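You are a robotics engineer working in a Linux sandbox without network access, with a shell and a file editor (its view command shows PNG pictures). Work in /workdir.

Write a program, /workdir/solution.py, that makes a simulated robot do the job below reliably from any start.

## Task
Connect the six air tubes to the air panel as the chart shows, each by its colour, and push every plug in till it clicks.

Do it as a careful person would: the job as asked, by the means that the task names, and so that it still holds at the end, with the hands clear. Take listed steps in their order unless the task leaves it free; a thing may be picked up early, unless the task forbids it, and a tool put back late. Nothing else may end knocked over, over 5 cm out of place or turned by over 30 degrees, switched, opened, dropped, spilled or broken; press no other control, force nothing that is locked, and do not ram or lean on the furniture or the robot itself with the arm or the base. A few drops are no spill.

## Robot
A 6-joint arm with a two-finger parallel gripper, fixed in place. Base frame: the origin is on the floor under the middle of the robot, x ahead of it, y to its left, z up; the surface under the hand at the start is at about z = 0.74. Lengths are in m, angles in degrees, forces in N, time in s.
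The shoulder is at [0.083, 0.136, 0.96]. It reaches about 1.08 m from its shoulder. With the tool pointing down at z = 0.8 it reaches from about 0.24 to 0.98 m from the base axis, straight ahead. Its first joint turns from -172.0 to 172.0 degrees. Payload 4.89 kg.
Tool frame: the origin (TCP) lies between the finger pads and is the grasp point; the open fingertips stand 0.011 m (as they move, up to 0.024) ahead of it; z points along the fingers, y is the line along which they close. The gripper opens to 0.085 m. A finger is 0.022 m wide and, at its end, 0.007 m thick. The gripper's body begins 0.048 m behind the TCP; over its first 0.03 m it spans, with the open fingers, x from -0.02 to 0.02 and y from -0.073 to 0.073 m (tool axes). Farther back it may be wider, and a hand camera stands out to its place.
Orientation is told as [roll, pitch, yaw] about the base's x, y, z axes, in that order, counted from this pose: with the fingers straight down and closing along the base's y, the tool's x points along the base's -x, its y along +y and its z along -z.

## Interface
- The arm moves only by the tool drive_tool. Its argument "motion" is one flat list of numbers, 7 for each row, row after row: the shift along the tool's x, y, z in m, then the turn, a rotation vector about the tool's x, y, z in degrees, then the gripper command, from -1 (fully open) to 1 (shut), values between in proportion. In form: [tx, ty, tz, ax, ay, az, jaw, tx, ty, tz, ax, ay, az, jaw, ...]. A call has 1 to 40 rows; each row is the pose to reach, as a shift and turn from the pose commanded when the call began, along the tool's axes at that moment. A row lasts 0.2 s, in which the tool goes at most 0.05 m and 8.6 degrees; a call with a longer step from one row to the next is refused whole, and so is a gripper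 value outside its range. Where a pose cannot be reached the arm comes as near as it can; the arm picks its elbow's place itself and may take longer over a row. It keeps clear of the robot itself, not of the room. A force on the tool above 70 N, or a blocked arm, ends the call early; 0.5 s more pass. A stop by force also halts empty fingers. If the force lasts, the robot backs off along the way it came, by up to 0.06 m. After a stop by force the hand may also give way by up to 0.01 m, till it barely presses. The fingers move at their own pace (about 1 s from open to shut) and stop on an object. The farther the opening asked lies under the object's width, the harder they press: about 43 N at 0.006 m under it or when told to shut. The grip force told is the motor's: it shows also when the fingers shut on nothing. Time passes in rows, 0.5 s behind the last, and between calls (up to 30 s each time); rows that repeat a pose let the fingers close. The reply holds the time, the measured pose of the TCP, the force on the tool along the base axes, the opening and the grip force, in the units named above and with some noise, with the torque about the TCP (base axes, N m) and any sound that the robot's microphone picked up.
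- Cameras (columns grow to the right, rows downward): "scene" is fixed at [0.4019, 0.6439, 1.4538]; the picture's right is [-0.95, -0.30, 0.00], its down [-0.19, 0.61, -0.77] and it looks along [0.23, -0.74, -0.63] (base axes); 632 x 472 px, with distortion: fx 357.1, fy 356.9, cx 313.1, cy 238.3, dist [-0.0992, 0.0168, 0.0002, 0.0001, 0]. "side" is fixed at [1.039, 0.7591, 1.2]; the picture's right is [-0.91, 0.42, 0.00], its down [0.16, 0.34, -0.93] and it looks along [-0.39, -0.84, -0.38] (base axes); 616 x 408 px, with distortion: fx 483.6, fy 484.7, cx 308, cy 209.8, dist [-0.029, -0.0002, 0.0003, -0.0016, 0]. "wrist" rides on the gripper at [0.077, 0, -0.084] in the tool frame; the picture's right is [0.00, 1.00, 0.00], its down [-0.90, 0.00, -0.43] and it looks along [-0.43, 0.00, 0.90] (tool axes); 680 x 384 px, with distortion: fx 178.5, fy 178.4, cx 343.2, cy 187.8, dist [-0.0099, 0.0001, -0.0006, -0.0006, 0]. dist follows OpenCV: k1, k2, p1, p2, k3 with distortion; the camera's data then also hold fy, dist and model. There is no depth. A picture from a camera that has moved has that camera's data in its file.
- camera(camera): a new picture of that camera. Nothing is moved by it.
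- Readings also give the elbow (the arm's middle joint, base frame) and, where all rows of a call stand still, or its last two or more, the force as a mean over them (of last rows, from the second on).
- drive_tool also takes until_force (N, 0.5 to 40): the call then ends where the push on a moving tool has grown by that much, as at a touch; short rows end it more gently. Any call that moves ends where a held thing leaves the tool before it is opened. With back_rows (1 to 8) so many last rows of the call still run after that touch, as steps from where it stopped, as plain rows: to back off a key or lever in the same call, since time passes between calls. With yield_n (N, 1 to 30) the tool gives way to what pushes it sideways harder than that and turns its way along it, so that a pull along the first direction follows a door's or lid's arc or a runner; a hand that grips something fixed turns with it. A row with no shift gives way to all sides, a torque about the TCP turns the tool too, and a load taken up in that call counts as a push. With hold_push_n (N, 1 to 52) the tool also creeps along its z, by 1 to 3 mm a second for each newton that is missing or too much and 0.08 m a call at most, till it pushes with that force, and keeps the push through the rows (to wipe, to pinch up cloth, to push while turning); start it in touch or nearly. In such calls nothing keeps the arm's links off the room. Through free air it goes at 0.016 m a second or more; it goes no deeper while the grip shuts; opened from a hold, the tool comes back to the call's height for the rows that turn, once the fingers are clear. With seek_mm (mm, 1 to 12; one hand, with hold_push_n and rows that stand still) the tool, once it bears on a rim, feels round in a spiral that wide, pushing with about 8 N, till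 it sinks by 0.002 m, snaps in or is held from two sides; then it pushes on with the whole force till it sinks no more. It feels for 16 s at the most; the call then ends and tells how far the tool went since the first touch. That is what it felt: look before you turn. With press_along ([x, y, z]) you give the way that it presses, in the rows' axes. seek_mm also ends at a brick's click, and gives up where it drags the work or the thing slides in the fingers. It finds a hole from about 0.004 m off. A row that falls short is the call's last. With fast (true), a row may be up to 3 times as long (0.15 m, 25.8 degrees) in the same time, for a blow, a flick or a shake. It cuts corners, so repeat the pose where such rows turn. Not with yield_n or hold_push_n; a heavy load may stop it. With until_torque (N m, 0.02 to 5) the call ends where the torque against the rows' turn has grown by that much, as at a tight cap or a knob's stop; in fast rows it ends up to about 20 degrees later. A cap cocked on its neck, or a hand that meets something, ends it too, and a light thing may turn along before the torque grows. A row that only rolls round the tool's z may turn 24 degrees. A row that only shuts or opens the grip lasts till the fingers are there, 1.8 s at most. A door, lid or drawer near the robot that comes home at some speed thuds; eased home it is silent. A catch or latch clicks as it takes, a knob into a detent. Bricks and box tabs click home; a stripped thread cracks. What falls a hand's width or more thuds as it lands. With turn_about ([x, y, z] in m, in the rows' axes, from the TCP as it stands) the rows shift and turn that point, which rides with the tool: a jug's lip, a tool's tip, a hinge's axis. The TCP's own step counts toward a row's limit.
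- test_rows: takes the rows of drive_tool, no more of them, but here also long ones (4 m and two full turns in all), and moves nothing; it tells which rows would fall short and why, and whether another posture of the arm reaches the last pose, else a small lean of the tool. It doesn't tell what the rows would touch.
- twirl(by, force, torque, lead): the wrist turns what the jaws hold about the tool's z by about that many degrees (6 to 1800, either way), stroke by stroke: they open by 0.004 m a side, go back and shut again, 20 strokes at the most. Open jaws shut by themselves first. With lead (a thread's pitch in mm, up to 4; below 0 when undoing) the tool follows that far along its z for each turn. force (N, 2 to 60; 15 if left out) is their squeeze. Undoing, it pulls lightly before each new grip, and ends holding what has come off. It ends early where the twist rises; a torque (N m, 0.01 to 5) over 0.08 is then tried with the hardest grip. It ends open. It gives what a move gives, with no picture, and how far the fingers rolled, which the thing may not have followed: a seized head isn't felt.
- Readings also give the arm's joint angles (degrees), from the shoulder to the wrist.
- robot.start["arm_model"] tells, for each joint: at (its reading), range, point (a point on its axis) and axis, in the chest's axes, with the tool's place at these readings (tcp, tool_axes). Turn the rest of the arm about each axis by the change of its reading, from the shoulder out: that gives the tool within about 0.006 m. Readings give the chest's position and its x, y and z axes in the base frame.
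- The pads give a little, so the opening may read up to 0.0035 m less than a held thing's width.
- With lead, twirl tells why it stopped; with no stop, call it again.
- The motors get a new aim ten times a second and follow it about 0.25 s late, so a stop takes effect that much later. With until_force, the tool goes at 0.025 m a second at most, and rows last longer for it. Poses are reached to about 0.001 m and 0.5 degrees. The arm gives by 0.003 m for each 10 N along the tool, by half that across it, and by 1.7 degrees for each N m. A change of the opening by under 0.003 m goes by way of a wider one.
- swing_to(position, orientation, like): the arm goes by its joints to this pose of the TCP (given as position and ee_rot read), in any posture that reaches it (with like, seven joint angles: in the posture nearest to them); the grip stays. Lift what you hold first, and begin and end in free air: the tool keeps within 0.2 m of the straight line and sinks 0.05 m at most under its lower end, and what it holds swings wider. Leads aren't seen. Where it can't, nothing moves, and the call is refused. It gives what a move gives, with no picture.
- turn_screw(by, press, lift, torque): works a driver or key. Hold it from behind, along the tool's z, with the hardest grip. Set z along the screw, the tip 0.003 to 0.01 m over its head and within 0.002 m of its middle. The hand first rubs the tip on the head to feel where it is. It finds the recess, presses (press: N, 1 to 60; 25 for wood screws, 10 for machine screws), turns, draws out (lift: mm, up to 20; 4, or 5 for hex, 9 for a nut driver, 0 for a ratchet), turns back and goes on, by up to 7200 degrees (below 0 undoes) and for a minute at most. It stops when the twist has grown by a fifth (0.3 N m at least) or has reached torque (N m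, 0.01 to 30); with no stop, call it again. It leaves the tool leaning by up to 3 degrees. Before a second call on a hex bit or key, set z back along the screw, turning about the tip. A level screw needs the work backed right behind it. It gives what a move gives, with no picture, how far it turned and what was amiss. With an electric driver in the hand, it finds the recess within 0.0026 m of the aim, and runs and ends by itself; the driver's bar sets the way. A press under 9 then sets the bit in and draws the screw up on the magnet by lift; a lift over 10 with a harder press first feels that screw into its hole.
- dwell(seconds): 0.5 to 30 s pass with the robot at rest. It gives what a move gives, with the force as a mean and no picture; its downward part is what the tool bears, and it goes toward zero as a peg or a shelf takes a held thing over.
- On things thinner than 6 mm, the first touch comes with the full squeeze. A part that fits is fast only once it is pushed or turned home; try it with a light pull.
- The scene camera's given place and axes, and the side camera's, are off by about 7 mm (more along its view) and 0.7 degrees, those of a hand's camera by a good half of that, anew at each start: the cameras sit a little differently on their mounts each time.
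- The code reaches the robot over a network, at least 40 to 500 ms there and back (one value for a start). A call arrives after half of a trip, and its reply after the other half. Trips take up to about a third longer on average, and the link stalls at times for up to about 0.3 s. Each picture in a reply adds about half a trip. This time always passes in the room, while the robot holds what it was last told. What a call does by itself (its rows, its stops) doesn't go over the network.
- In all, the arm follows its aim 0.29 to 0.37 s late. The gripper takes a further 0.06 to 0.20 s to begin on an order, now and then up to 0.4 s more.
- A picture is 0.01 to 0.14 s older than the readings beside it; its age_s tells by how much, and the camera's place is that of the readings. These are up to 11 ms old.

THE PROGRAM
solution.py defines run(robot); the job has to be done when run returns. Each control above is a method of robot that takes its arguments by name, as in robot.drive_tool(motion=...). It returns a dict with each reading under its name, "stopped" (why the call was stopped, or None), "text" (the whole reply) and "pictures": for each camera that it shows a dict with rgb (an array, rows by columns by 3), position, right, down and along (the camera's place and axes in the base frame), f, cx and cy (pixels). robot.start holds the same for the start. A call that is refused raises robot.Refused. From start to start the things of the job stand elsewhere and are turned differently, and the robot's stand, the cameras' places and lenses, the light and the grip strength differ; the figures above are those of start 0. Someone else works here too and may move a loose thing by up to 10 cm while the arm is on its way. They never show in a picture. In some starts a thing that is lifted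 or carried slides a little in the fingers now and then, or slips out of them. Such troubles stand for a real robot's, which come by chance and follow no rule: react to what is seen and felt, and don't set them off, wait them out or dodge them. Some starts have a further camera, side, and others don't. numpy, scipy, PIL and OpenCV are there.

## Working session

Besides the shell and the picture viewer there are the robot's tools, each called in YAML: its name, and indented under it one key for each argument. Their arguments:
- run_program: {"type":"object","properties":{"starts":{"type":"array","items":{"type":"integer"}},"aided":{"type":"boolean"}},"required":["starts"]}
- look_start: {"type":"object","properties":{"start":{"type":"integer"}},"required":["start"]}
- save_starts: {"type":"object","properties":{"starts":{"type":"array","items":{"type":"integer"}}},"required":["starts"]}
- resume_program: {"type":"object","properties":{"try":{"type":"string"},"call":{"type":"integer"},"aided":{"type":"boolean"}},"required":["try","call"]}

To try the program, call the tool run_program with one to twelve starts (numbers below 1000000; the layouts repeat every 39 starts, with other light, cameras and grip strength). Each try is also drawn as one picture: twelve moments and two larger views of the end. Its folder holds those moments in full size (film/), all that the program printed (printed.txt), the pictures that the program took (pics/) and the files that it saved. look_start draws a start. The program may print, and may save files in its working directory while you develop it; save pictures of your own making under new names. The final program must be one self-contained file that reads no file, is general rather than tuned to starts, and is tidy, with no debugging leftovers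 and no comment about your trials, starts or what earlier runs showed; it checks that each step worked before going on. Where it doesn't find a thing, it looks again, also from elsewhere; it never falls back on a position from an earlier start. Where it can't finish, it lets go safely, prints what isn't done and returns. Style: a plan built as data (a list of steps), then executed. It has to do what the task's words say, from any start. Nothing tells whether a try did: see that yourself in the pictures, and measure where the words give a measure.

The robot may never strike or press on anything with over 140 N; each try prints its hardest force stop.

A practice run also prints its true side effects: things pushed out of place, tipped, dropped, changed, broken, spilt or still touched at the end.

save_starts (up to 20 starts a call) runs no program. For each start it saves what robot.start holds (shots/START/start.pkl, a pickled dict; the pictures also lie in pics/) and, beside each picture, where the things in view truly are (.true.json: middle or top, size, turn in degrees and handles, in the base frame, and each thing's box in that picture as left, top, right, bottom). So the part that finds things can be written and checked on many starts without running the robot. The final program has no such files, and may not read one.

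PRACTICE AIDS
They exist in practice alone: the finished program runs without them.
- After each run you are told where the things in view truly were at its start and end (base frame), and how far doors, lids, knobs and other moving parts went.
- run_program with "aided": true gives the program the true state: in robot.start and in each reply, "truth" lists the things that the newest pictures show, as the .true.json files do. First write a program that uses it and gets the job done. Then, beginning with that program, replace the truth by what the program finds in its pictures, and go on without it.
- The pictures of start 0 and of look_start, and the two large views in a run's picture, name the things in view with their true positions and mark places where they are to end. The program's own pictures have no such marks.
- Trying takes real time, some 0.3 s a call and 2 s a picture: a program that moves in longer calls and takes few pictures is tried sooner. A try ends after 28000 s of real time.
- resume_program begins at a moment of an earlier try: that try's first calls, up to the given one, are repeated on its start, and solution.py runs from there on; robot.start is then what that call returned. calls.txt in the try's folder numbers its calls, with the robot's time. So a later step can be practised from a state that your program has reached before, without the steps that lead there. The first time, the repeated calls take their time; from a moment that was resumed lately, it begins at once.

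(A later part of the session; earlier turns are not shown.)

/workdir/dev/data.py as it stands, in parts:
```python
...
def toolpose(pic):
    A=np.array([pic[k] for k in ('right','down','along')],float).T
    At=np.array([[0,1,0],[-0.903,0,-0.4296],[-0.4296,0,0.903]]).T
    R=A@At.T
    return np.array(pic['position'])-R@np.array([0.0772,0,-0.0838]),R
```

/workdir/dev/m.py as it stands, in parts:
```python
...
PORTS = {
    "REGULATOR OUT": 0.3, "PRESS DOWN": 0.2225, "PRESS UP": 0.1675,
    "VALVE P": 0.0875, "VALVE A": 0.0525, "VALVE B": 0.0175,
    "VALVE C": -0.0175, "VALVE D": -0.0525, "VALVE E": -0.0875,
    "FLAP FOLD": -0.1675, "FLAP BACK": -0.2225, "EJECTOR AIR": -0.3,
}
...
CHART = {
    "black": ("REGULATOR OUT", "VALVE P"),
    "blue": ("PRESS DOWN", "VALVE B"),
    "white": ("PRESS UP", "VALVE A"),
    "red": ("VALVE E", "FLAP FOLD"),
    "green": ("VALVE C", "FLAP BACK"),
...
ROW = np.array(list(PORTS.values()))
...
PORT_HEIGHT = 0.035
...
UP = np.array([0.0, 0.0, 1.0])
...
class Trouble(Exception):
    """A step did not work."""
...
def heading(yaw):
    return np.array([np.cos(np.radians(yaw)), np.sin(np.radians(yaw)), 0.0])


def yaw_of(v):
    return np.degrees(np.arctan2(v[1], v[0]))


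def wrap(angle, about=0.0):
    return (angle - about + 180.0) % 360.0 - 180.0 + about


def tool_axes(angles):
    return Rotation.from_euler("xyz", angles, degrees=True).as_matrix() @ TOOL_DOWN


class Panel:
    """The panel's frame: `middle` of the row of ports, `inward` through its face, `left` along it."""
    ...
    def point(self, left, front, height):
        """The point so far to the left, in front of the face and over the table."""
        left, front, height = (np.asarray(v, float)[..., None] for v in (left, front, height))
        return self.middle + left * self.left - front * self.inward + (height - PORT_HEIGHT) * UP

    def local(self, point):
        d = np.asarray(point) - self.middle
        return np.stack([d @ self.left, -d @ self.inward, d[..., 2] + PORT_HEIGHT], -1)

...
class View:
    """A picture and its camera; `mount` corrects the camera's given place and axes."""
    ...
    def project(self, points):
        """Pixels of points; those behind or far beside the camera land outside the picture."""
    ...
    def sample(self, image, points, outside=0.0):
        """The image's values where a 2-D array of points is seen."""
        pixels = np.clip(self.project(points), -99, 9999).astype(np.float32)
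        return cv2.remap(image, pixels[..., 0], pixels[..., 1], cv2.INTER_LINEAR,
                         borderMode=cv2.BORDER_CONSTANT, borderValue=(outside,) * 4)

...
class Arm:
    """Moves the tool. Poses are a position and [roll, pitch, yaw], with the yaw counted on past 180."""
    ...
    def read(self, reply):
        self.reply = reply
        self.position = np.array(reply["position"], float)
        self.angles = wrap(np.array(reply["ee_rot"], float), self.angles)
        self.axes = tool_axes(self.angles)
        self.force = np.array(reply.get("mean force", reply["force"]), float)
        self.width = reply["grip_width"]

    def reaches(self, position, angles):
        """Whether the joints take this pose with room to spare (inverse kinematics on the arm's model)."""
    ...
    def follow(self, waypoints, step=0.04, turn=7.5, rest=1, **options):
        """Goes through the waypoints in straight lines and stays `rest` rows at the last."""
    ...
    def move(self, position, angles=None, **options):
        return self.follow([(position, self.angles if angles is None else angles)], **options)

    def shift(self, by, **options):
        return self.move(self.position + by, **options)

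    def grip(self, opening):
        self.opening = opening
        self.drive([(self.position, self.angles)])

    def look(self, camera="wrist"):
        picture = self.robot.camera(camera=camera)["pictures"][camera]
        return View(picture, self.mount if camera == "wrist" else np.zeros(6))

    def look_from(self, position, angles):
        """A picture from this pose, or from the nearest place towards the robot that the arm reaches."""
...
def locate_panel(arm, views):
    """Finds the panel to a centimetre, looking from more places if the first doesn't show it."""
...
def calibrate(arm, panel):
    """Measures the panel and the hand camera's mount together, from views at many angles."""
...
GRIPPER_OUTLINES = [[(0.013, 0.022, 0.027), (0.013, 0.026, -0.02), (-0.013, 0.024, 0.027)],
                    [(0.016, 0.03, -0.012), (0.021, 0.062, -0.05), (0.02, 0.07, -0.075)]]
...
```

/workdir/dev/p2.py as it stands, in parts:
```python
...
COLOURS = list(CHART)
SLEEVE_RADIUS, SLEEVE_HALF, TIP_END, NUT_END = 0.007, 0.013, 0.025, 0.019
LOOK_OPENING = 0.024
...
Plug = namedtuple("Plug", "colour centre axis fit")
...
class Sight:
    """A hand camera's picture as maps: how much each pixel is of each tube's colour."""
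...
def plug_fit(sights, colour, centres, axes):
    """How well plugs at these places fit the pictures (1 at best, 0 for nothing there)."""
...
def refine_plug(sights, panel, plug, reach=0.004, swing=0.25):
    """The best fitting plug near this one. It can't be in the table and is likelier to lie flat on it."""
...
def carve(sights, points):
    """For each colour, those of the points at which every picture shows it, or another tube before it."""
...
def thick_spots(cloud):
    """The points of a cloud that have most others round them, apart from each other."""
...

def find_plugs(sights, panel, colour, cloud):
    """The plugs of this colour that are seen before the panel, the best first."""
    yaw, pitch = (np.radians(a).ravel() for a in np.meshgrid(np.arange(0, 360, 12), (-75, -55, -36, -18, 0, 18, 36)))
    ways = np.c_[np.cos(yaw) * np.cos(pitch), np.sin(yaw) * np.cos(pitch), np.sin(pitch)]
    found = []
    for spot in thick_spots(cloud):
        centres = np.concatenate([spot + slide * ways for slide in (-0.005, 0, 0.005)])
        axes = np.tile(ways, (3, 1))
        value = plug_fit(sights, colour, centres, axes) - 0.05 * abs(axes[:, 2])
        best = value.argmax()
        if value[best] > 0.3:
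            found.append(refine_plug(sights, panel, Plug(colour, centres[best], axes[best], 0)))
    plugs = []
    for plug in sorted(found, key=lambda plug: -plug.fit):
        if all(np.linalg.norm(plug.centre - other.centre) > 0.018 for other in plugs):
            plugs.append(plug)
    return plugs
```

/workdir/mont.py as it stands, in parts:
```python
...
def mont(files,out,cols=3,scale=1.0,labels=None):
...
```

View /workdir/view/a.png

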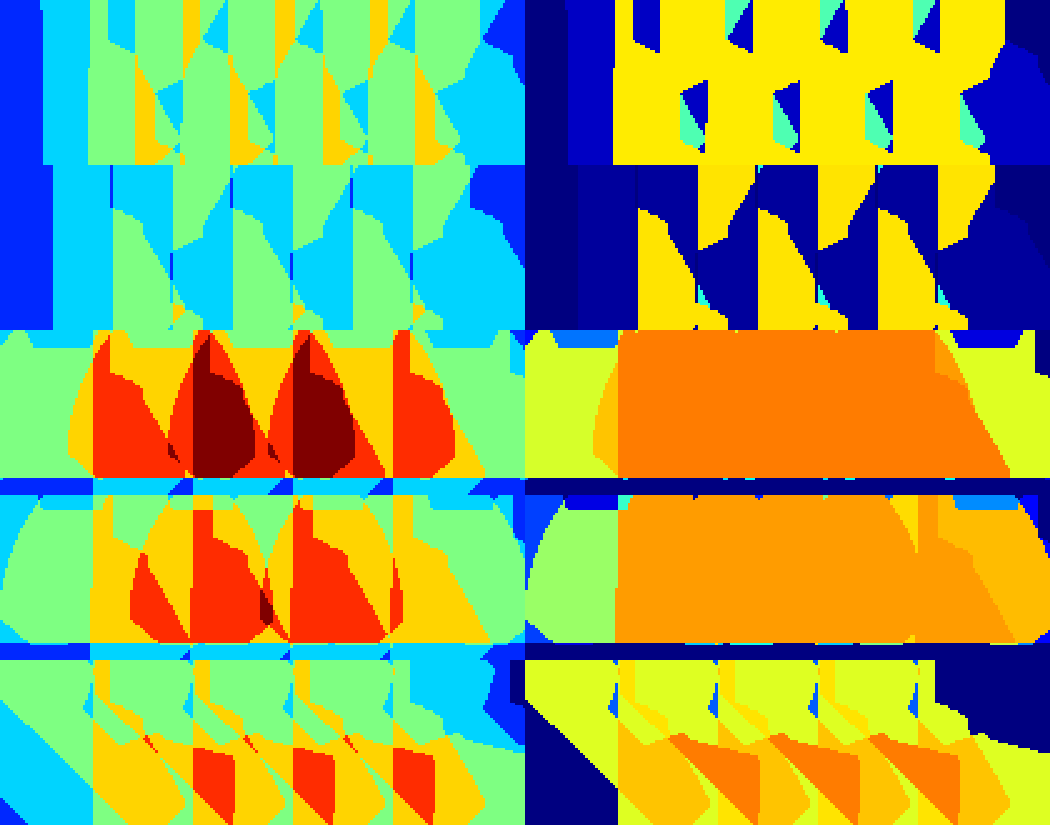

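```bash
cd /workdir; python3 - <<'E'
s=open('dev/p2.py').read()
a=s.index('def find_plugs')
s=s[:a]+'''class Scene:
    """The tubes as a set of pictures shows them at the points of a lattice."""

    def __init__(self, sights, panel, lattice):
        self.sights, self.panel = sights, panel
        self.clouds = carve(sights, lattice[panel.local(lattice)[:, 1] > 0.004])
        self.found = {}

    def others(self, colour):
        return np.concatenate([cloud for name, cloud in self.clouds.items() if name != colour])

    def plugs(self, colour):
        """The plugs of this colour that aren't in a port, the best seen first."""
        if colour not in self.found:
            yaw, pitch = np.radians(np.mgrid[0:360:12, -54:55:18].reshape(2, -1))
            axes = np.tile(np.c_[np.cos(yaw) * np.cos(pitch), np.sin(yaw) * np.cos(pitch), np.sin(pitch)], (3, 1))
            slides = np.repeat([-0.005, 0, 0.005], len(yaw))[:, None] * axes
            found = []
            for spot in thick_spots(self.clouds[colour]):
                value = plug_fit(self.sights, colour, spot + slides, axes) - 0.05 * abs(axes[:, 2])
                best = value.argmax()
                if value[best] > 0.3:
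                    found.append(refine_plug(self.sights, self.panel, Plug(colour, spot + slides[best], axes[best], 0)))
            self.found[colour] = plugs = []
            for plug in sorted(found, key=lambda plug: -plug.fit):
                loose = self.panel.local(plug.centre)[1] > 0.012 and not self.in_port(plug)
                if loose and all(np.linalg.norm(plug.centre - other.centre) > 0.018 for other in plugs):
                    plugs.append(plug)
        return self.found[colour]

    def in_port(self, plug):
        left, front, height = self.panel.local(plug.centre)
        return front < 0.03 and abs(height - PORT_HEIGHT) < 0.008 and abs(ROW - left).min() < 0.008


def sight_from(arm, panel, position, angles):
    view = arm.look_from(position, angles)
    return Sight(view, panel, arm.position, arm.axes)


def survey(arm, panel):
    """The whole table before the panel, from a row of places at its edge and one over the ports."""
    stations = [(left, 0.17, 0.185, -12, 0) for left in np.linspace(0.38, -0.42, 5)]
    stations += [(left, 0.03, 0.166, 0, -90) for left in np.linspace(-0.45, 0.35, 5)]
    here = panel.local(arm.position)[0]
    first = int(np.argmin([abs(left - here) for left, *_ in stations[:5]]))
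    sights = [sight_from(arm, panel, panel.point(left, front, height), (0, pitch, panel.yaw + turn))
              for left, front, height, pitch, turn in stations[first:] + stations[:first]]
    lattice = panel.point(*np.mgrid[-0.56:0.5:0.0025, 0.005:0.34:0.0025, 0.001:0.09:0.003].reshape(3, -1))
    return Scene(sights, panel, lattice)


def inspect(arm, panel, spot, yaw):
    """What lies round this spot, from four near places with the tool at this yaw."""
    sights = []
    for along, across in ((-0.02, 0.085), (0.11, 0.0), (-0.02, -0.085), (-0.005, 0.0)):
        left, front, height = panel.local(spot + along * heading(yaw) + across * heading(yaw + 90))
        place = panel.point(left, max(front, 0.0), max(0.115, height + 0.075))
        sights.append(sight_from(arm, panel, place, (0, 0, yaw)))
    lattice = np.mgrid[-0.06:0.06:0.0015, -0.06:0.06:0.0015, 0.001:0.09:0.002].reshape(3, -1).T
    return Scene(sights, panel, lattice + np.r_[spot[:2], panel.table_z])
'''
open('dev/p2.py','w').write(s)
E
cat > dev/p3.py <<'E'


# ---------------------------------------------------------------- handling the plugs

FINGER_END = 0.0236
HOLD = np.array([-0.002, 0.0, 0.0175])
SEATED = 0.0155
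CARRY_HEIGHT = 0.07

Step = namedtuple("Step", "colour port")


def relative_yaw(panel, axis):
    return wrap(yaw_of(axis) - panel.yaw, 20)


def pick(arm, panel, plug):
    pitch = -np.degrees(np.arcsin(plug.axis[2]))
    centre = plug.centre.copy()
    if centre[2] - panel.table_z < SLEEVE_RADIUS + 0.002 and abs(pitch) < 6:
        centre[2], pitch = panel.table_z + SLEEVE_RADIUS, 0.0
    angles = np.array([0.0, pitch, panel.yaw + relative_yaw(panel, plug.axis)])
    axes = tool_axes(angles)
    position = centre - axes @ HOLD
    if not arm.reaches(position, angles):
        raise Trouble("out of reach")
    arm.follow([(position - 0.06 * axes[:, 2], angles), (position - 0.022 * axes[:, 2], angles)], step=0.02, rest=2)
    arm.move(position, angles, step=0.002, until_force=6)
    print("   down short by %.1f mm" % (1000 * np.linalg.norm(position - arm.position)), arm.force)
    arm.grip(0.0)
    print("   width", arm.width)
    if not 0.011 < arm.width < 0.0165:
        raise Trouble("no plug between the fingers")
    return (centre - arm.position) @ arm.axes * (1, 0, 1)


def port_pose(arm, panel, port, hold, front):
    for roll in (0, -8, -16, -24, -30):
        angles = np.array([roll, 0.0, panel.yaw])
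        axes = tool_axes(angles)
        if arm.reaches(panel.point(PORTS[port], 0.008, CARRY_HEIGHT) - axes @ hold, angles):
            break
    return panel.point(PORTS[port], front, PORT_HEIGHT) - axes @ hold, angles


def carry(arm, panel, port, hold):
    position, angles = port_pose(arm, panel, port, hold, 0.036)
    over = position + (CARRY_HEIGHT - PORT_HEIGHT) * UP
    lifted = np.r_[arm.position[:2], max(over[2], arm.position[2] + 0.02)]
    arm.move(lifted, step=0.015, rest=2)
    arm.look()
    ok = arm.follow([(over - 0.02 * panel.inward, angles), (position, angles)], step=0.02, turn=6, rest=2)
    print("   carried", ok, arm.force, arm.width, (position - arm.position) * 1000)
    for _ in range(2):
        arm.move(position, angles, rest=2)
    print("   at port", arm.force, (position - arm.position) * 1000, arm.angles - angles)
    arm.look()


def insert(arm, panel, port, hold):
    position, angles = port_pose(arm, panel, port, hold, SEATED - 0.006)
    arm.move(position, angles, step=0.0012, until_force=22, rest=0)
    front = panel.local(arm.position + arm.axes @ hold)[1]
    print("   pushed: front %.1f" % (front * 1000), arm.force, arm.reply.get("heard"), arm.reply["stopped"])
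    heard = arm.reply.get("heard")
    arm.shift(-panel.inward * 0.00015 * max(0, -arm.force @ panel.inward), rest=2)
    print("   eased: front %.1f" % (panel.local(arm.position + arm.axes @ hold)[1] * 1000), arm.force)
    return heard


def let_go(arm, panel):
    arm.grip(LOOK_OPENING)
    arm.move(arm.position - 0.03 * arm.axes[:, 2], step=0.01, rest=0)
    arm.move(np.r_[arm.position[:2], panel.table_z + 0.17] - 0.03 * panel.inward, rest=0)


def options(scene, panel, plan):
    result = []
    for colour in COLOURS:
        steps = [step for step in plan if step.colour == colour]
        if not steps:
            continue
        for plug in scene.plugs(colour)[:len(steps)]:
            if plug.fit < 0.6:
                continue
            leftward = plug.axis @ panel.left > 0
            step = steps[0] if len(steps) == 1 else Step(colour, CHART[colour][0 if leftward else 1])
            left, front, height = panel.local(plug.centre)
            pull = (PORTS[step.port] - left) * (1 if leftward else -1)
            near = (scene.others(colour) - plug.centre) @ tool_axes((0, 0, yaw_of(plug.axis)))
            clutter = ((abs(near[:, 0]) < 0.013) & (abs(near[:, 1]) < 0.02) & (near[:, 2] < 0.003)).sum()
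            cost = 2 * len(steps) + min(clutter, 100) / 20 - 2 * min(pull, 0.05) + 2 * front + 3 * (front < 0.045)
            cost += 5 * max(0, 0.75 - plug.fit) + 20 * max(0, np.hypot(*plug.centre[:2]) - 0.96)
            result.append((cost, step, plug, clutter))
    return sorted(result, key=lambda option: option[0])


def run(robot):
    np.set_printoptions(precision=1, suppress=True)
    arm = Arm(robot)
    panel = locate_panel(arm, [View(picture) for picture in robot.start["pictures"].values()])
    panel = calibrate(arm, panel)
    arm.grip(LOOK_OPENING)
    plan = [Step(colour, port) for colour, ports in CHART.items() for port in ports]
    failed = []
    for turn in range(14):
        if not plan:
            break
        scene = survey(arm, panel)
        dump("survey", scene, arm)
        choices = [c for c in options(scene, panel, plan) if all(np.linalg.norm(c[2].centre - f) > 0.01 for f in failed)]
        if not choices:
            break
        cost, step, plug, clutter = choices[0]
        print(turn, step, "cost %.1f clutter %d fit %.2f" % (cost, clutter, plug.fit), panel.local(plug.centre) * 1000, "call", robot.calls)
        try:
            near = inspect(arm, panel, plug.centre, panel.yaw + relative_yaw(panel, plug.axis))
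            dump("near", near, arm)
            plug = refine_plug(near.sights, panel, plug, 0.003, 0.15)
            print("   near fit %.2f" % plug.fit, panel.local(plug.centre) * 1000, "yaw %.0f pitch %.1f" % (relative_yaw(panel, plug.axis), -np.degrees(np.arcsin(plug.axis[2]))))
            if plug.fit < 0.55:
                raise Trouble("not there")
            hold = pick(arm, panel, plug)
            carry(arm, panel, step.port, hold)
            print("   call", robot.calls)
            if insert(arm, panel, step.port, hold):
                plan.remove(step)
            else:
                arm.shift(-0.08 * panel.inward, step=0.01)
                arm.shift(-0.025 * UP, until_force=4)
        except Trouble as trouble:
            print("   trouble", trouble)
            failed.append(plug.centre)
        let_go(arm, panel)
    dump("survey", survey(arm, panel), arm)
    print("left", plan)
E
cat > dev/debug.py <<'E'


import pickle, time, builtins
_count = [0]
_lines = []
def print(*a):
    open("log.txt", "a").write(" ".join(str(x) for x in a) + "\n")
def dump(kind, scene, arm):
    _count[0] += 1
    pics = [dict(s.view.picture, rgb=cv2.imencode(".png", s.view.rgb)[1]) for s in scene.sights]
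    pickle.dump(dict(kind=kind, pics=pics, middle=scene.panel.middle, yaw=scene.panel.yaw, mount=arm.mount, clouds=scene.clouds),
                open("%02d_%s.pkl" % (_count[0], kind), "wb"))
class _Counted:
    def __init__(self, robot):
        self._robot, self.calls = robot, 0
    def __getattr__(self, name):
        thing = getattr(self._robot, name)
        if name in ("start", "Refused"):
            return thing
        def call(**k):
            self.calls += 1
            return thing(**k)
        return call
_run = run
def run(robot):
    t = time.time()
    _run(_Counted(robot))
    builtins.print(open("log.txt").read().splitlines()[-1], "%.0f s" % (time.time() - t))
E
cat > dev/mk.py <<'E'
import sys
s=''.join(open('dev/%s.py'%p).read() for p in ('p1','p2','p3'))
open('dev/m.py','w').write(s)
if len(sys.argv)>1: open('solution.py','w').write(s+''.join(open('dev/%s.py'%p).read() for p in sys.argv[1:] if p!='final'))
E
python3 dev/mk.py debug; python3 -c "import solution"; df -h /workdir | tail -1; du -sh runs
```

```text
/dev/vda        252G  1.9G   80G   3% /
294M	runs
```

run_program:
  starts: [1,3,8,10]

```text
start 1: the program ran to its end; ended at 998 s after 596 calls; force stops 0; side effects: none; picture: runs/010_start1/film.png
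truly, at the start (base frame, m): black air tube middle [0.718, 0.049, 0.749]; black plug middle [0.909, 0.159, 0.747], turned 124.0 degrees; black plug middle [0.519, -0.049, 0.747], turned -68.0 degrees; blue air tube middle [0.583, -0.138, 0.743]; blue plug middle [0.739, 0.013, 0.747], turned -45.0 degrees; blue plug middle [0.426, -0.289, 0.747], turned -47.0 degrees; white air tube middle [0.628, -0.198, 0.744]; white plug middle [0.755, -0.081, 0.747], turned 137.0 degrees; white plug middle [0.501, -0.315, 0.747], turned -55.0 degrees; red air tube middle [0.748, -0.104, 0.744]; red plug middle [0.842, 0.02, 0.747], turned 146.0 degrees; red plug middle [0.654, -0.226, 0.747], turned -39.0 degrees; green air tube middle [0.677, -0.094, 0.743]; green plug middle [0.823, 0.067, 0.747], turned -44.0 degrees; green plug middle [0.534, -0.259, 0.747], turned 140.0 degrees; yellow air tube middle [0.567, -0.109, 0.743]
truly, at the end (base frame, m): black air tube middle [0.613, -0.064, 0.756]; black plug middle [0.516, 0.082, 0.674], turned 108.0 degrees; black plug middle [0.752, -0.15, 0.776], turned -107.0 degrees; blue air tube middle [0.696, -0.063, 0.768]; blue plug middle [0.85, -0.055, 0.776], turned -131.0 degrees; blue plug middle [0.705, -0.2, 0.776], turned -135.0 degrees; white air tube middle [0.526, -0.214, 0.744]; white plug middle [0.696, -0.181, 0.747], turned 104.0 degrees; white plug middle [0.355, -0.237, 0.747], turned 96.0 degrees; red air tube middle [0.491, -0.231, 0.761]; red plug middle [0.631, -0.274, 0.776], turned 57.0 degrees; red plug middle [0.342, -0.255, 0.748], turned -178.0 degrees; green air tube middle [0.557, -0.211, 0.758]; green plug middle [0.68, -0.222, 0.776], turned 36.0 degrees; green plug middle [0.535, -0.368, 0.775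], turned 59.0 degrees; yellow air tube middle [0.487, -0.26, 0.767]
left [Step(colour='white', port='PRESS UP'), Step(colour='white', port='VALVE A'), Step(colour='red', port='FLAP FOLD')] 821 s

start 3: the program ran to its end; ended at 1110 s after 628 calls; force stops 0; side effects: none; picture: runs/010_start3/film.png
truly, at the start (base frame, m): black air tube middle [0.565, -0.438, 0.746]; black plug middle [0.77, -0.521, 0.747], turned 71.0 degrees; black plug middle [0.355, -0.369, 0.747], turned -107.0 degrees; blue air tube middle [0.47, -0.571, 0.743]; blue plug middle [0.687, -0.563, 0.747], turned -89.0 degrees; blue plug middle [0.252, -0.576, 0.747], turned -93.0 degrees; white air tube middle [0.317, -0.54, 0.744]; white plug middle [0.49, -0.546, 0.747], turned 91.0 degrees; white plug middle [0.146, -0.522, 0.747], turned -98.0 degrees; red air tube middle [0.479, -0.501, 0.744]; red plug middle [0.634, -0.499, 0.747], turned 93.0 degrees; red plug middle [0.324, -0.502, 0.747], turned -91.0 degrees; green air tube middle [0.528, -0.456, 0.743]; green plug middle [0.745, -0.453, 0.747], turned 93.0 degrees; green plug middle [0.31, -0.458, 0.747], turned 92.0 degrees; yellow air tube middle [0.451, -0.419, 0.748]
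truly, at the end (base frame, m): black air tube middle [0.637, -0.482, 0.77]; black plug middle [0.74, -0.589, 0.776], turned -11.0 degrees; black plug middle [0.527, -0.589, 0.776], turned -177.0 degrees; blue air tube middle [0.358, -0.459, 0.757]; blue plug middle [0.567, -0.466, 0.747], turned 83.0 degrees; blue plug middle [0.21, -0.53, 0.759], turned -144.0 degrees; white air tube middle [0.319, -0.519, 0.744]; white plug middle [0.491, -0.504, 0.747], turned 98.0 degrees; white plug middle [0.147, -0.527, 0.747], turned -88.0 degrees; red air tube middle [0.292, -0.471, 0.763]; red plug middle [0.363, -0.499, 0.751], turned 141.0 degrees; red plug middle [0.273, -0.589, 0.776], turned 167.0 degrees; green air tube middle [0.332, -0.486, 0.765]; green plug middle [0.423, -0.59, 0.776], turned 170.0 degrees; green plug middle [0.218, -0.59, 0.776], turned -51.0 degrees; yellow air tube middle [0.266, -0.418, 0.753]
left [Step(colour='blue', port='VALVE B'), Step(colour='white', port='PRESS UP'), Step(colour='white', port='VALVE A'), Step(colour='yellow', port='VALVE D')] 908 s

start 8: the program ran to its end; ended at 906 s after 467 calls; force stops 0; side effects: none; picture: runs/010_start8/film.png
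truly, at the start (base frame, m): black air tube middle [0.664, 0.14, 0.745]; black plug middle [0.806, 0.31, 0.747], turned 140.0 degrees; black plug middle [0.525, -0.033, 0.748], turned -62.0 degrees; blue air tube middle [0.652, -0.065, 0.743]; blue plug middle [0.826, 0.064, 0.747], turned -53.0 degrees; blue plug middle [0.477, -0.195, 0.747], turned -53.0 degrees; white air tube middle [0.657, -0.128, 0.744]; white plug middle [0.781, -0.009, 0.747], turned 133.0 degrees; white plug middle [0.541, -0.256, 0.747], turned -41.0 degrees; red air tube middle [0.759, -0.023, 0.748]; red plug middle [0.884, 0.068, 0.747], turned 126.0 degrees; red plug middle [0.641, -0.123, 0.747], turned -50.0 degrees; green air tube middle [0.781, 0.087, 0.743]; green plug middle [0.959, 0.212, 0.747], turned -59.0 degrees; green plug middle [0.607, -0.044, 0.747], turned 131.0 degrees; yellow air tube middle [0.529, -0.009, 0.743]
truly, at the end (base frame, m): black air tube middle [0.792, 0.11, 0.767]; black plug middle [0.94, 0.106, 0.776], turned 44.0 degrees; black plug middle [0.79, -0.044, 0.776], turned 51.0 degrees; blue air tube middle [0.732, 0.047, 0.765]; blue plug middle [0.886, 0.051, 0.776], turned -122.0 degrees; blue plug middle [0.74, -0.093, 0.776], turned -137.0 degrees; white air tube middle [0.656, -0.126, 0.744]; white plug middle [0.781, -0.008, 0.747], turned -49.0 degrees; white plug middle [0.54, -0.255, 0.747], turned 141.0 degrees; red air tube middle [0.578, -0.138, 0.772]; red plug middle [0.666, -0.168, 0.776], turned 46.0 degrees; red plug middle [0.609, -0.224, 0.775], turned 45.0 degrees; green air tube middle [0.586, -0.107, 0.763]; green plug middle [0.716, -0.119, 0.776], turned -125.0 degrees; green plug middle [0.571, -0.263, 0.776], turned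 54.0 degrees; yellow air tube middle [0.621, 0.058, 0.739]
left [Step(colour='white', port='PRESS UP'), Step(colour='white', port='VALVE A'), Step(colour='yellow', port='EJECTOR AIR')] 682 s

start 10: the program ran to its end; ended at 953 s after 594 calls; force stops 0; side effects: none; picture: runs/010_start10/film.png
truly, at the start (base frame, m): black air tube middle [0.809, 0.122, 0.746]; black plug middle [0.989, 0.25, 0.747], turned -51.0 degrees; black plug middle [0.614, 0.021, 0.746], turned 123.0 degrees; blue air tube middle [0.657, -0.213, 0.746]; blue plug middle [0.839, -0.095, 0.748], turned -84.0 degrees; blue plug middle [0.499, -0.359, 0.747], turned 141.0 degrees; white air tube middle [0.776, -0.119, 0.744]; white plug middle [0.91, -0.011, 0.747], turned 130.0 degrees; white plug middle [0.642, -0.228, 0.747], turned -51.0 degrees; red air tube middle [0.893, 0.028, 0.744]; red plug middle [1.005, 0.135, 0.747], turned 137.0 degrees; red plug middle [0.773, -0.07, 0.747], turned -53.0 degrees; green air tube middle [0.756, -0.042, 0.743]; green plug middle [0.929, 0.09, 0.747], turned -55.0 degrees; green plug middle [0.589, -0.181, 0.747], turned -49.0 degrees; yellow air tube middle [0.678, -0.044, 0.743]
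truly, at the end (base frame, m): black air tube middle [0.707, 0.102, 0.689]; black plug middle [0.645, 0.163, 0.506], turned 78.0 degrees; black plug middle [0.83, -0.025, 0.749], turned -141.0 degrees; blue air tube middle [0.752, 0.054, 0.75]; blue plug middle [0.926, 0.183, 0.747], turned 127.0 degrees; blue plug middle [0.583, -0.082, 0.75], turned -50.0 degrees; white air tube middle [0.803, 0.016, 0.76]; white plug middle [0.953, -0.023, 0.776], turned -126.0 degrees; white plug middle [0.644, -0.035, 0.748], turned 160.0 degrees; red air tube middle [0.67, -0.125, 0.757]; red plug middle [0.691, 0.025, 0.747], turned -18.0 degrees; red plug middle [0.716, -0.26, 0.776], turned -140.0 degrees; green air tube middle [0.632, -0.071, 0.744]; green plug middle [0.822, -0.154, 0.776], turned -114.0 degrees; green plug middle [0.45, -0.029, 0.658], turned 131.0 degrees; yellow air tube middle [0.558, -0.143, 0.748]
left [Step(colour='black', port='REGULATOR OUT'), Step(colour='black', port='VALVE P'), Step(colour='blue', port='PRESS DOWN'), Step(colour='blue', port='VALVE B'), Step(colour='white', port='VALVE A'), Step(colour='red', port='VALVE E'), Step(colour='green', port='FLAP BACK'), Step(colour='yellow', port='VALVE D')] 800 s
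```

```bash
cd /workdir; cat runs/010_start1/log.txt; cat runs/010_start10/log.txt
```

```text
0 Step(colour='yellow', port='EJECTOR AIR') cost 4.3 clutter 0 fit 0.86 [-248.7  202.5    6. ] call 38
   near fit 0.88 [-248.3  202.2    6.9] yaw -106 pitch -0.7
   down short by 2.0 mm [-0.2 -0.5  0.2]
   width 0.0137
   carried True [ 0.3 -0.2 -0.4] 0.0137 [ 1.3 -1.2  1. ]
   at port [-0.3  0.  -0.6] [-0.2 -0.5  0.1] [ 0.3  0.1 -0.2]
   call 55
   pushed: front 13.0 [-11.4  10.    5.8] snap None
   eased: front 13.0 [-8.6  6.8  4.6]
1 Step(colour='black', port='REGULATOR OUT') cost 4.4 clutter 0 fit 0.76 [397.9 113.7   5.5] call 80
   near fit 0.76 [398.5 113.1   5.5] yaw 75 pitch -2.4
   down short by 1.8 mm [0.8 0.3 0.6]
   width 0.0139
   carried True [-0.   0.1 -0.1] 0.0139 [1.9 0.4 0.3]
   at port [-0.2 -0.3 -0.3] [-0.5  0.2 -1. ] [-0.2  0.   0.3]
   call 97
   pushed: front 13.3 [-8.3  4.2  0.2] snap None
   eased: front 13.2 [-4.   1.4  0.2]
2 Step(colour='red', port='VALVE E') cost 4.8 clutter 0 fit 0.87 [266.8  68.6   6.2] call 122
   near fit 0.90 [266.2  68.3   6.7] yaw 98 pitch -1.2
   down short by 3.2 mm [ 0.4 -0.3  0. ]
   width 0.0141
   carried True [ 0.4 -0.2 -0.6] 0.0141 [ 0.7  0.6 -2.6]
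   at port [-0.1 -0.6 -0.3] [-0.8  0.1  0.5] [0.  0.1 0.2]
   call 139
   pushed: front 12.6 [-5.5  8.9  6.3] snap None
   eased: front 12.6 [-3.   4.7  3.3]
3 Step(colour='red', port='FLAP FOLD') cost 4.0 clutter 31 fit 0.77 [-304.8  104.8    8. ] call 164
   near fit 0.81 [-304.3  104.6    8.9] yaw -68 pitch 4.4
   down short by 9.3 mm [ 1.8 -2.3  3.8]
   width 0.0
   trouble no plug between the fingers
4 Step(colour='black', port='VALVE P') cost 4.3 clutter 24 fit 0.67 [-14.4 260.9   5.6] call 198
   near fit 0.71 [-13.8 260.9   6.3] yaw -104 pitch 5.6
   down short by 5.3 mm [-0.8 -0.5  0.1]
   width 0.0139
   carried True [ 0.6 -0.1 -0.5] 0.0141 [-0.4  0.3  0.6]
   at port [-0.6 -0.2 -0.3] [-0.7 -0.3 -0. ] [-0.2  0.2 -0.1]
   call 215
   pushed: front 12.9 [-10.8   4.3   2.4] snap None
   eased: front 13.0 [-7.   3.6  1.7]
5 Step(colour='yellow', port='VALVE D') cost 2.7 clutter 0 fit 0.88 [ 45.2 260.8   6.3] call 240
   near fit 0.86 [ 44.9 260.7   6.3] yaw 101 pitch -1.3
   down short by 2.0 mm [0.2 0.7 0.4]
   width 0.0141
   carried True [ 0.1 -0.2 -0.2] 0.0141 [ 0.6  0.3 -1.1]
   at port [-0.1 -0.2 -0.1] [-0.2  0.6 -0.1] [-0.1  0.   0.1]
   call 257
   pushed: front 13.0 [-7.6  4.7  3.9] snap None
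   eased: front 13.0 [-5.7  4.7  3.9]
6 Step(colour='green', port='FLAP BACK') cost 5.8 clutter 35 fit 0.79 [-142.    90.1    6.4] call 282
   near fit 0.85 [-141.6   89.8    6.7] yaw -85 pitch -0.3
   down short by 5.6 mm [-1.1  0.2  2.3]
   width 0.0134
   carried True [ 0.2 -0.5 -0.4] 0.0142 [1.7 0.4 0. ]
   at port [ 0.2  0.1 -0.5] [-0.7  0.2  0.9] [ 0.  -0.2  0.2]
   call 299
   pushed: front 13.5 [-6.9  5.5  0.6] snap None
   eased: front 13.5 [-2.5  3.  -1.8]
7 Step(colour='green', port='VALVE C') cost 2.6 clutter 2 fit 0.83 [129.7 109.2   6. ] call 324
   near fit 0.89 [129.6 108.8   6.5] yaw 79 pitch -0.8
   down short by 2.5 mm [ 0.3  0.3 -0.6]
   width 0.0142
   carried True [13.8 11.7  1.2] 0.0142 [-4.  -4.6 -1.3]
   at port [20.1 16.9  0.2] [-0.2 -0.1  0.1] [-0.2  0.   0.1]
   call 341
   pushed: front 12.4 [ 8.8 24.3  4.4] snap None
   eased: front 12.5 [14.6 20.3  1.4]
8 Step(colour='red', port='FLAP FOLD') cost 3.2 clutter 13 fit 0.81 [-305.   161.6    9.7] call 366
   near fit 0.87 [-305.4  161.4    9.4] yaw -92 pitch 15.3
   down short by 6.8 mm [-0.9  0.3  0.8]
   width 0.0001
   trouble no plug between the fingers
9 Step(colour='blue', port='PRESS DOWN') cost 4.2 clutter 0 fit 0.87 [194.2 137.7   6. ] call 400
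   near fit 0.90 [193.7 137.3   5.8] yaw 86 pitch -0.5
   down short by 0.8 mm [ 0.1 -0.7 -0.5]
   width 0.0139
   carried True [-0.9  1.   2.5] 0.0139 [-0.7  0.8  0.8]
   at port [-1.7  0.9  1.8] [ 0.7 -0.2  0.3] [ 0.   0.2 -0.1]
   call 417
   pushed: front 12.9 [-8.8  6.5  3.8] pop, snap None
   eased: front 12.8 [-3.5  3.1  2.1]
10 Step(colour='blue', port='VALVE B') cost 2.9 clutter 3 fit 0.92 [-69.7 276.7   6.2] call 442
   near fit 0.88 [-69.3 277.1   7.3] yaw -108 pitch 0.0
   down short by 3.1 mm [-0.2 -0.4  0.4]
   width 0.0136
   carried True [-1.   1.4  2. ] 0.0144 [ 0.2  0.8 -0.8]
   at port [-1.1  1.1  2.4] [ 0.4  0.1 -0.5] [ 0.  -0.1 -0. ]
   call 459
   pushed: front 24.9 [-3.   2.2  2.3] None stopped in row 19: the force on the tool changed by as much as was asked; the commanded pose now lies on the row's line, as far along as the tool got
   eased: front 24.6 [-2.7  1.8  2.9]
11 Step(colour='blue', port='VALVE B') cost 3.0 clutter 6 fit 0.90 [-75.  263.9   6.7] call 486
   near fit 0.86 [-74.4 263.7   7.5] yaw -104 pitch -1.7
   down short by 2.3 mm [-0.2  0.   0.2]
   width 0.0135
   carried True [-0.6 -0.1  0.9] 0.0135 [ 0.6 -0.2  1.4]
   at port [-0.5 -0.3 -0.1] [ 0.6 -0.2 -0.2] [-0.1  0.5 -0.3]
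   call 503
   pushed: front 13.3 [-13.    9.4   6.7] snap None
   eased: front 13.3 [-4.5  4.4  4.9]
12 Step(colour='red', port='FLAP FOLD') cost 4.5 clutter 37 fit 0.86 [-280.1  219.8    7.9] call 528
   near fit 0.86 [-279.6  219.6    8.1] yaw -113 pitch 3.3
   down short by 13.1 mm [-0.1 -0.1  1.6]
   width 0.0
   trouble no plug between the fingers
13 Step(colour='white', port='VALVE A') cost 10.5 clutter 125 fit 0.66 [-256.   227.7    7.2] call 562
   near fit 0.63 [-255.9  227.5    6.2] yaw -128 pitch -2.8
   down short by 12.9 mm [-0.2 -0.5  1. ]
   width 0.0
   trouble no plug between the fingers
left [Step(colour='white', port='PRESS UP'), Step(colour='white', port='VALVE A'), Step(colour='red', port='FLAP FOLD')]
0 Step(colour='white', port='PRESS UP') cost 4.2 clutter 0 fit 0.71 [143.6  49.2   7.8] call 38
   near fit 0.72 [142.6  48.9   6.5] yaw 83 pitch -0.6
   down short by 1.0 mm [-0.5 -1.5  1.1]
   width 0.0139
   carried True [ 0.2 -0.2 -0.1] 0.0139 [-1.6 -0.9  2.2]
   at port [-0.2 -0.3 -0.1] [ 0.9  0.2 -0.2] [-0.1  0.   0.3]
   call 55
   pushed: front 12.1 [-9.7  5.9  3.1] snap None
   eased: front 12.1 [-5.2  4.2  2.1]
1 Step(colour='white', port='VALVE A') cost 3.5 clutter 10 fit 0.67 [-96.2 132.3  11.5] call 80
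   near fit 0.72 [-96.  131.9   9.9] yaw -80 pitch 0.9
   down short by 2.8 mm [-0.3  0.3  1. ]
   width 0.0135
   carried True [ 0.3 -0.3 -0.1] 0.0135 [-0.2  0.6  0.1]
   at port [-0.  -0.4  0. ] [-0.6 -0.7  0. ] [-0.3 -0.1 -0. ]
   call 97
   pushed: front 21.6 [-1.6  1.8  0.3] None stopped in row 23: the force on the tool changed by as much as was asked; the commanded pose now lies on the row's line, as far along as the tool got
   eased: front 21.6 [-2.1  2.7  0.2]
2 Step(colour='blue', port='PRESS DOWN') cost 4.0 clutter 0 fit 0.82 [89.4 69.8  6.4] call 124
   near fit 0.88 [89.  69.6  7.2] yaw 80 pitch 0.4
   down short by 0.9 mm [ 0.1 -0.1  0. ]
   width 0.014
   carried True [ 0.1 -0.6  0.3] 0.014 [ 43.3   9.8 -34.7]
   at port [0.7 0.5 0.8] [ 43.5   9.5 -33.7] [ 7.9 -0.2 20.6]
   call 141
   pushed: front 57.4 [ 0.3 -0.9  0.5] None None
   eased: front 57.5 [-0.1 -0.3 -0.2]
3 Step(colour='red', port='FLAP FOLD') cost 4.1 clutter 0 fit 0.84 [ -6.  102.3   6.3] call 169
   near fit 0.89 [ -6.3 101.9   6.8] yaw -94 pitch -2.1
   down short by 2.0 mm [0.2 1.  0.1]
   width 0.0138
   carried True [ 0.2 -0.4 -0.2] 0.0138 [-0.8 -1.  -0.3]
   at port [-0.3 -0.3 -0.2] [0.3 0.7 0.5] [-0.3  0.1  0.2]
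   call 186
   pushed: front 11.9 [-7.8  5.6  4.4] snap None
   eased: front 11.9 [-2.8  3.2  3.5]
4 Step(colour='red', port='VALVE E') cost 4.1 clutter 31 fit 0.85 [ 54.2 155.8   7.1] call 211
   near fit 0.88 [ 53.7 156.    7. ] yaw 93 pitch -2.0
   down short by 10.3 mm [ 0.2 -0.3  2.1]
   width 0.0001
   trouble no plug between the fingers
5 Step(colour='yellow', port='EJECTOR AIR') cost 4.3 clutter 0 fit 0.84 [-278.9  193.9    6.6] call 245
   near fit 0.88 [-278.6  193.7    6.9] yaw -94 pitch -0.8
   down short by 0.6 mm [-0.8 -0.1  0.6]
   width 0.0142
   carried True [ 0.3  0.  -0.3] 0.0142 [0.4 0.3 0.5]
   at port [ 0.   0.2 -0.4] [ 0.4 -0.7 -0.5] [0.2 0.  0.1]
   call 262
   pushed: front 12.2 [-5.   8.1  3.7] snap None
   eased: front 12.2 [-4.1  6.1  3.4]
6 Step(colour='green', port='VALVE C') cost 4.8 clutter 1 fit 0.85 [203.9 141.8   5.9] call 287
   near fit 0.89 [204.  141.6   6.4] yaw 80 pitch -2.9
   down short by 1.1 mm [-0.3 -0.2  0.1]
   width 0.0142
   carried True [ 0.6  0.2 -0.3] 0.0142 [ 0.8 -1.3 -2.3]
   at port [ 0.3 -0.1  0.1] [-0.1  0.2  0.8] [-0.1 -0.2 -0. ]
   call 304
   pushed: front 12.6 [-7.5  5.   1.5] snap None
   eased: front 12.5 [-7.9  3.4  2.8]
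7 Step(colour='blue', port='PRESS DOWN') cost 4.8 clutter 9 fit 0.80 [210.4 202.2   6.4] call 329
   near fit 0.83 [210.2 202.4   7.2] yaw 81 pitch -0.6
   down short by 1.0 mm [ 0.9 -0.5 -0.4]
   width 0.0135
   carried True [ 0.8  0.4 -0.9] 0.0135 [ 48.5 -35.6 -35.1]
   at port [ 0.  -0.1  0. ] [ 48.6 -34.4 -34.1] [ 8.  -0.6 21. ]
   call 346
   pushed: front 87.3 [ 0.3  0.1 -0.5] None None
   eased: front 87.4 [ 0.  -0.2 -0.3]
8 Step(colour='red', port='VALVE E') cost 2.7 clutter 2 fit 0.84 [ 26.8 208.8   6.3] call 374
   near fit 0.87 [ 26.4 208.4   6.9] yaw 109 pitch -0.3
   down short by 12.5 mm [-0.4  0.   1.9]
   width 0.0001
   trouble no plug between the fingers
9 Step(colour='red', port='VALVE E') cost 3.7 clutter 21 fit 0.87 [ 15.5 226.7   6.6] call 408
   near fit 0.88 [ 15.3 226.8   7.2] yaw 118 pitch -2.1
   down short by 12.8 mm [0.6 0.1 2. ]
   width 0.0003
   trouble no plug between the fingers
10 Step(colour='black', port='REGULATOR OUT') cost 5.2 clutter 0 fit 0.79 [360.9 179.6   3.5] call 442
   near fit 0.85 [363.2 179.4   5.4] yaw 81 pitch -0.8
   trouble out of reach
11 Step(colour='blue', port='PRESS DOWN') cost 5.5 clutter 22 fit 0.82 [248.7 189.5   6.8] call 473
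   near fit 0.82 [249.3 189.1   6.8] yaw 63 pitch -0.2
   down short by 4.8 mm [0.4 0.7 1.4]
   width 0.0136
   carried True [ 0.2  0.3 -0.1] 0.0136 [ 45.7 -52.8 -35.1]
   at port [-0.2  0.2  0.1] [ 45.9 -49.2 -33.1] [10.9 -0.6 22.3]
   call 490
   pushed: front 97.0 [-0.8 -0.4 -0.4] None None
   eased: front 97.0 [ 0.3 -0.  -0.1]
12 Step(colour='black', port='REGULATOR OUT') cost 5.3 clutter 0 fit 0.80 [355.6 160.4   3.9] call 519
   near fit 0.56 [359.  159.3   4.9] yaw 70 pitch 3.3
   trouble out of reach
13 Step(colour='black', port='VALVE P') cost 5.5 clutter 0 fit 0.62 [-68.7 267.8   6.6] call 550
   near fit 0.59 [-69.9 268.4   5.4] yaw -104 pitch 1.5
   down short by 1.6 mm [-0.2 -0.6  1.7]
   width 0.0137
   carried True [ 0.2 -0.2 -0.1] 0.0137 [ 0.2  1.8 -0.8]
   at port [ 0.3 -0.2  0. ] [ 0.4 -0.2  0.2] [-0.1 -0.2 -0.2]
   call 567
   pushed: front 12.9 [-9.2  5.8  4.5] None None
   eased: front 12.5 [-2.9  2.9  2.6]
left [Step(colour='black', port='REGULATOR OUT'), Step(colour='black', port='VALVE P'), Step(colour='blue', port='PRESS DOWN'), Step(colour='blue', port='VALVE B'), Step(colour='white', port='VALVE A'), Step(colour='red', port='VALVE E'), Step(colour='green', port='FLAP BACK'), Step(colour='yellow', port='VALVE D')]
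```

View /workdir/runs/010_start1/film.png

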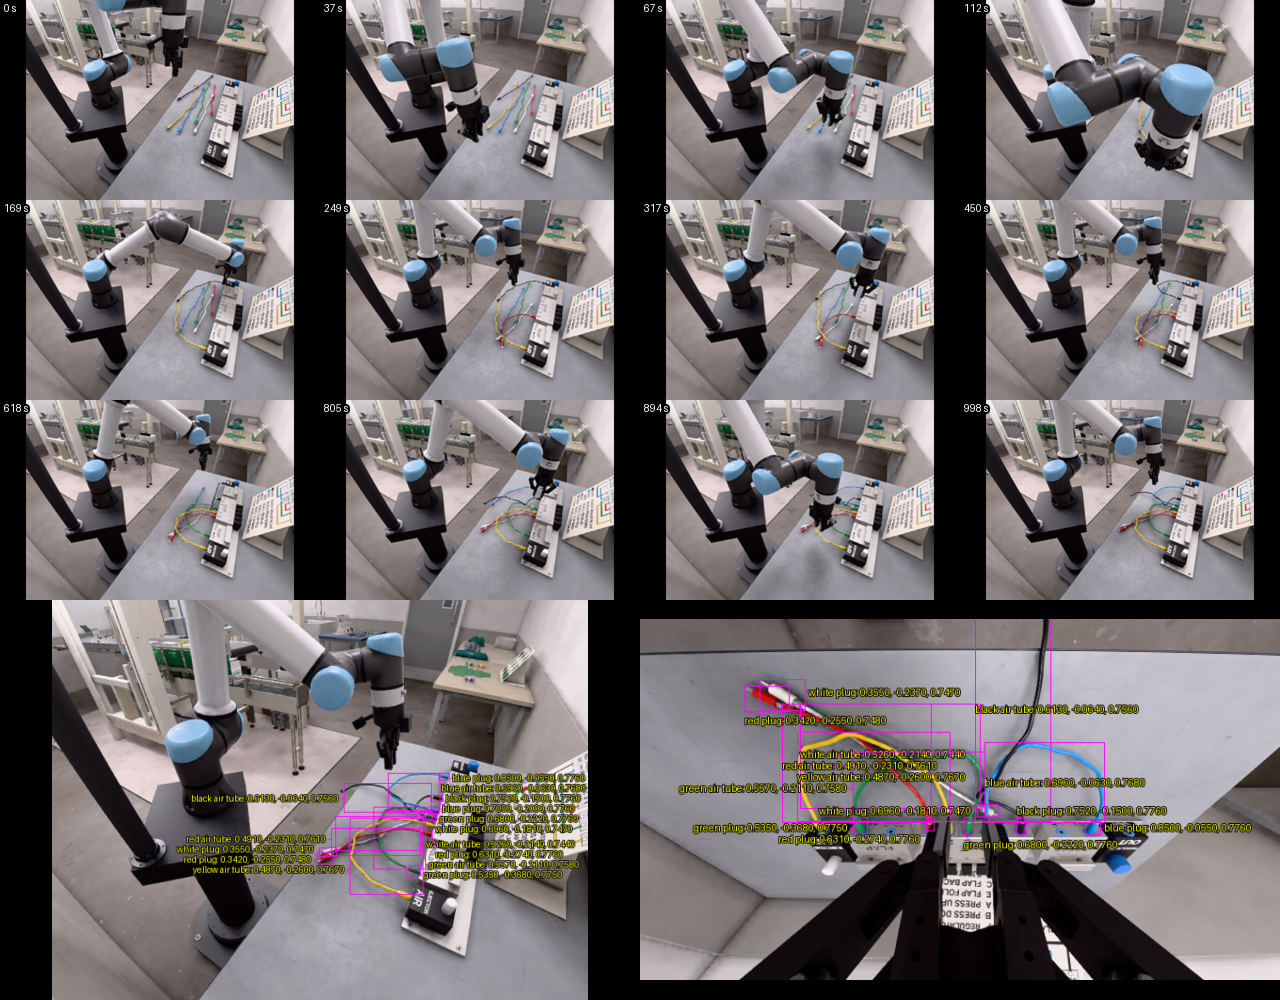

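```bash
cd /workdir; cat > dev/load.py <<'E'
import sys,glob,pickle; sys.path.insert(0,'/workdir/dev'); sys.path.insert(0,'/workdir')
from m import *; from data import toolpose; from mont import mont
np.set_printoptions(precision=1,suppress=True,linewidth=160)
def load(f):
    d=pickle.load(open(f,'rb'))
    for p in d['pics']: p['rgb']=cv2.imdecode(p['rgb'],1)
    d['panel']=Panel(d['middle'],d['yaw']); return d
def sights(d): return [Sight(View(p,d['mount']),d['panel'],*toolpose(p)) for p in d['pics']]
def gmask(v):
    t,R=toolpose(v.picture); op=np.ones(v.rgb.shape[:2],np.float32)
    for o in GRIPPER_OUTLINES: cv2.fillConvexPoly(op,cv2.convexHull(v.project(np.r_[o,np.multiply(o,(1,-1,1))]@R.T+t).astype(np.int32)),0)
    return op
def top(d,cell=0.0016):
    """one-viewpoint-per-column mosaic"""
    P=d['panel']; front,left=np.meshgrid(np.arange(-0.03,0.33,cell),np.arange(0.48,-0.52,-cell),indexing='ij')
    pts=P.point(left,front,0.012); acc=np.zeros(pts.shape);W=np.zeros(pts.shape[:2])
    for p in d['pics']:
        v=View(p,d['mount']); im=v.sample(np.dstack([p['rgb'].astype(np.float32),gmask(v)]),pts)
        w=(im[...,3]>0.99)/np.linalg.norm(pts-v.origin,axis=-1)**(60)*(1 if P.local(v.origin)[1]<0.15 else 1e-30)
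        acc+=im[...,:3]*w[...,None];W+=w
    return np.uint8(acc/(W[...,None]+1e-30))[...,::-1].copy()
E
cat > dev/seq.py <<'E'
from load import *
fs=sorted(glob.glob('runs/%s/*_survey.pkl'%sys.argv[1]))
if len(sys.argv)>2: fs=[fs[int(k)] for k in sys.argv[2:]]
mont([top(load(f)) for f in fs],'view/a.png',cols=3,labels=[f.split('/')[-1][:3] for f in fs])
E
python3 dev/seq.py 010_start1
```

```text
(no output)
```

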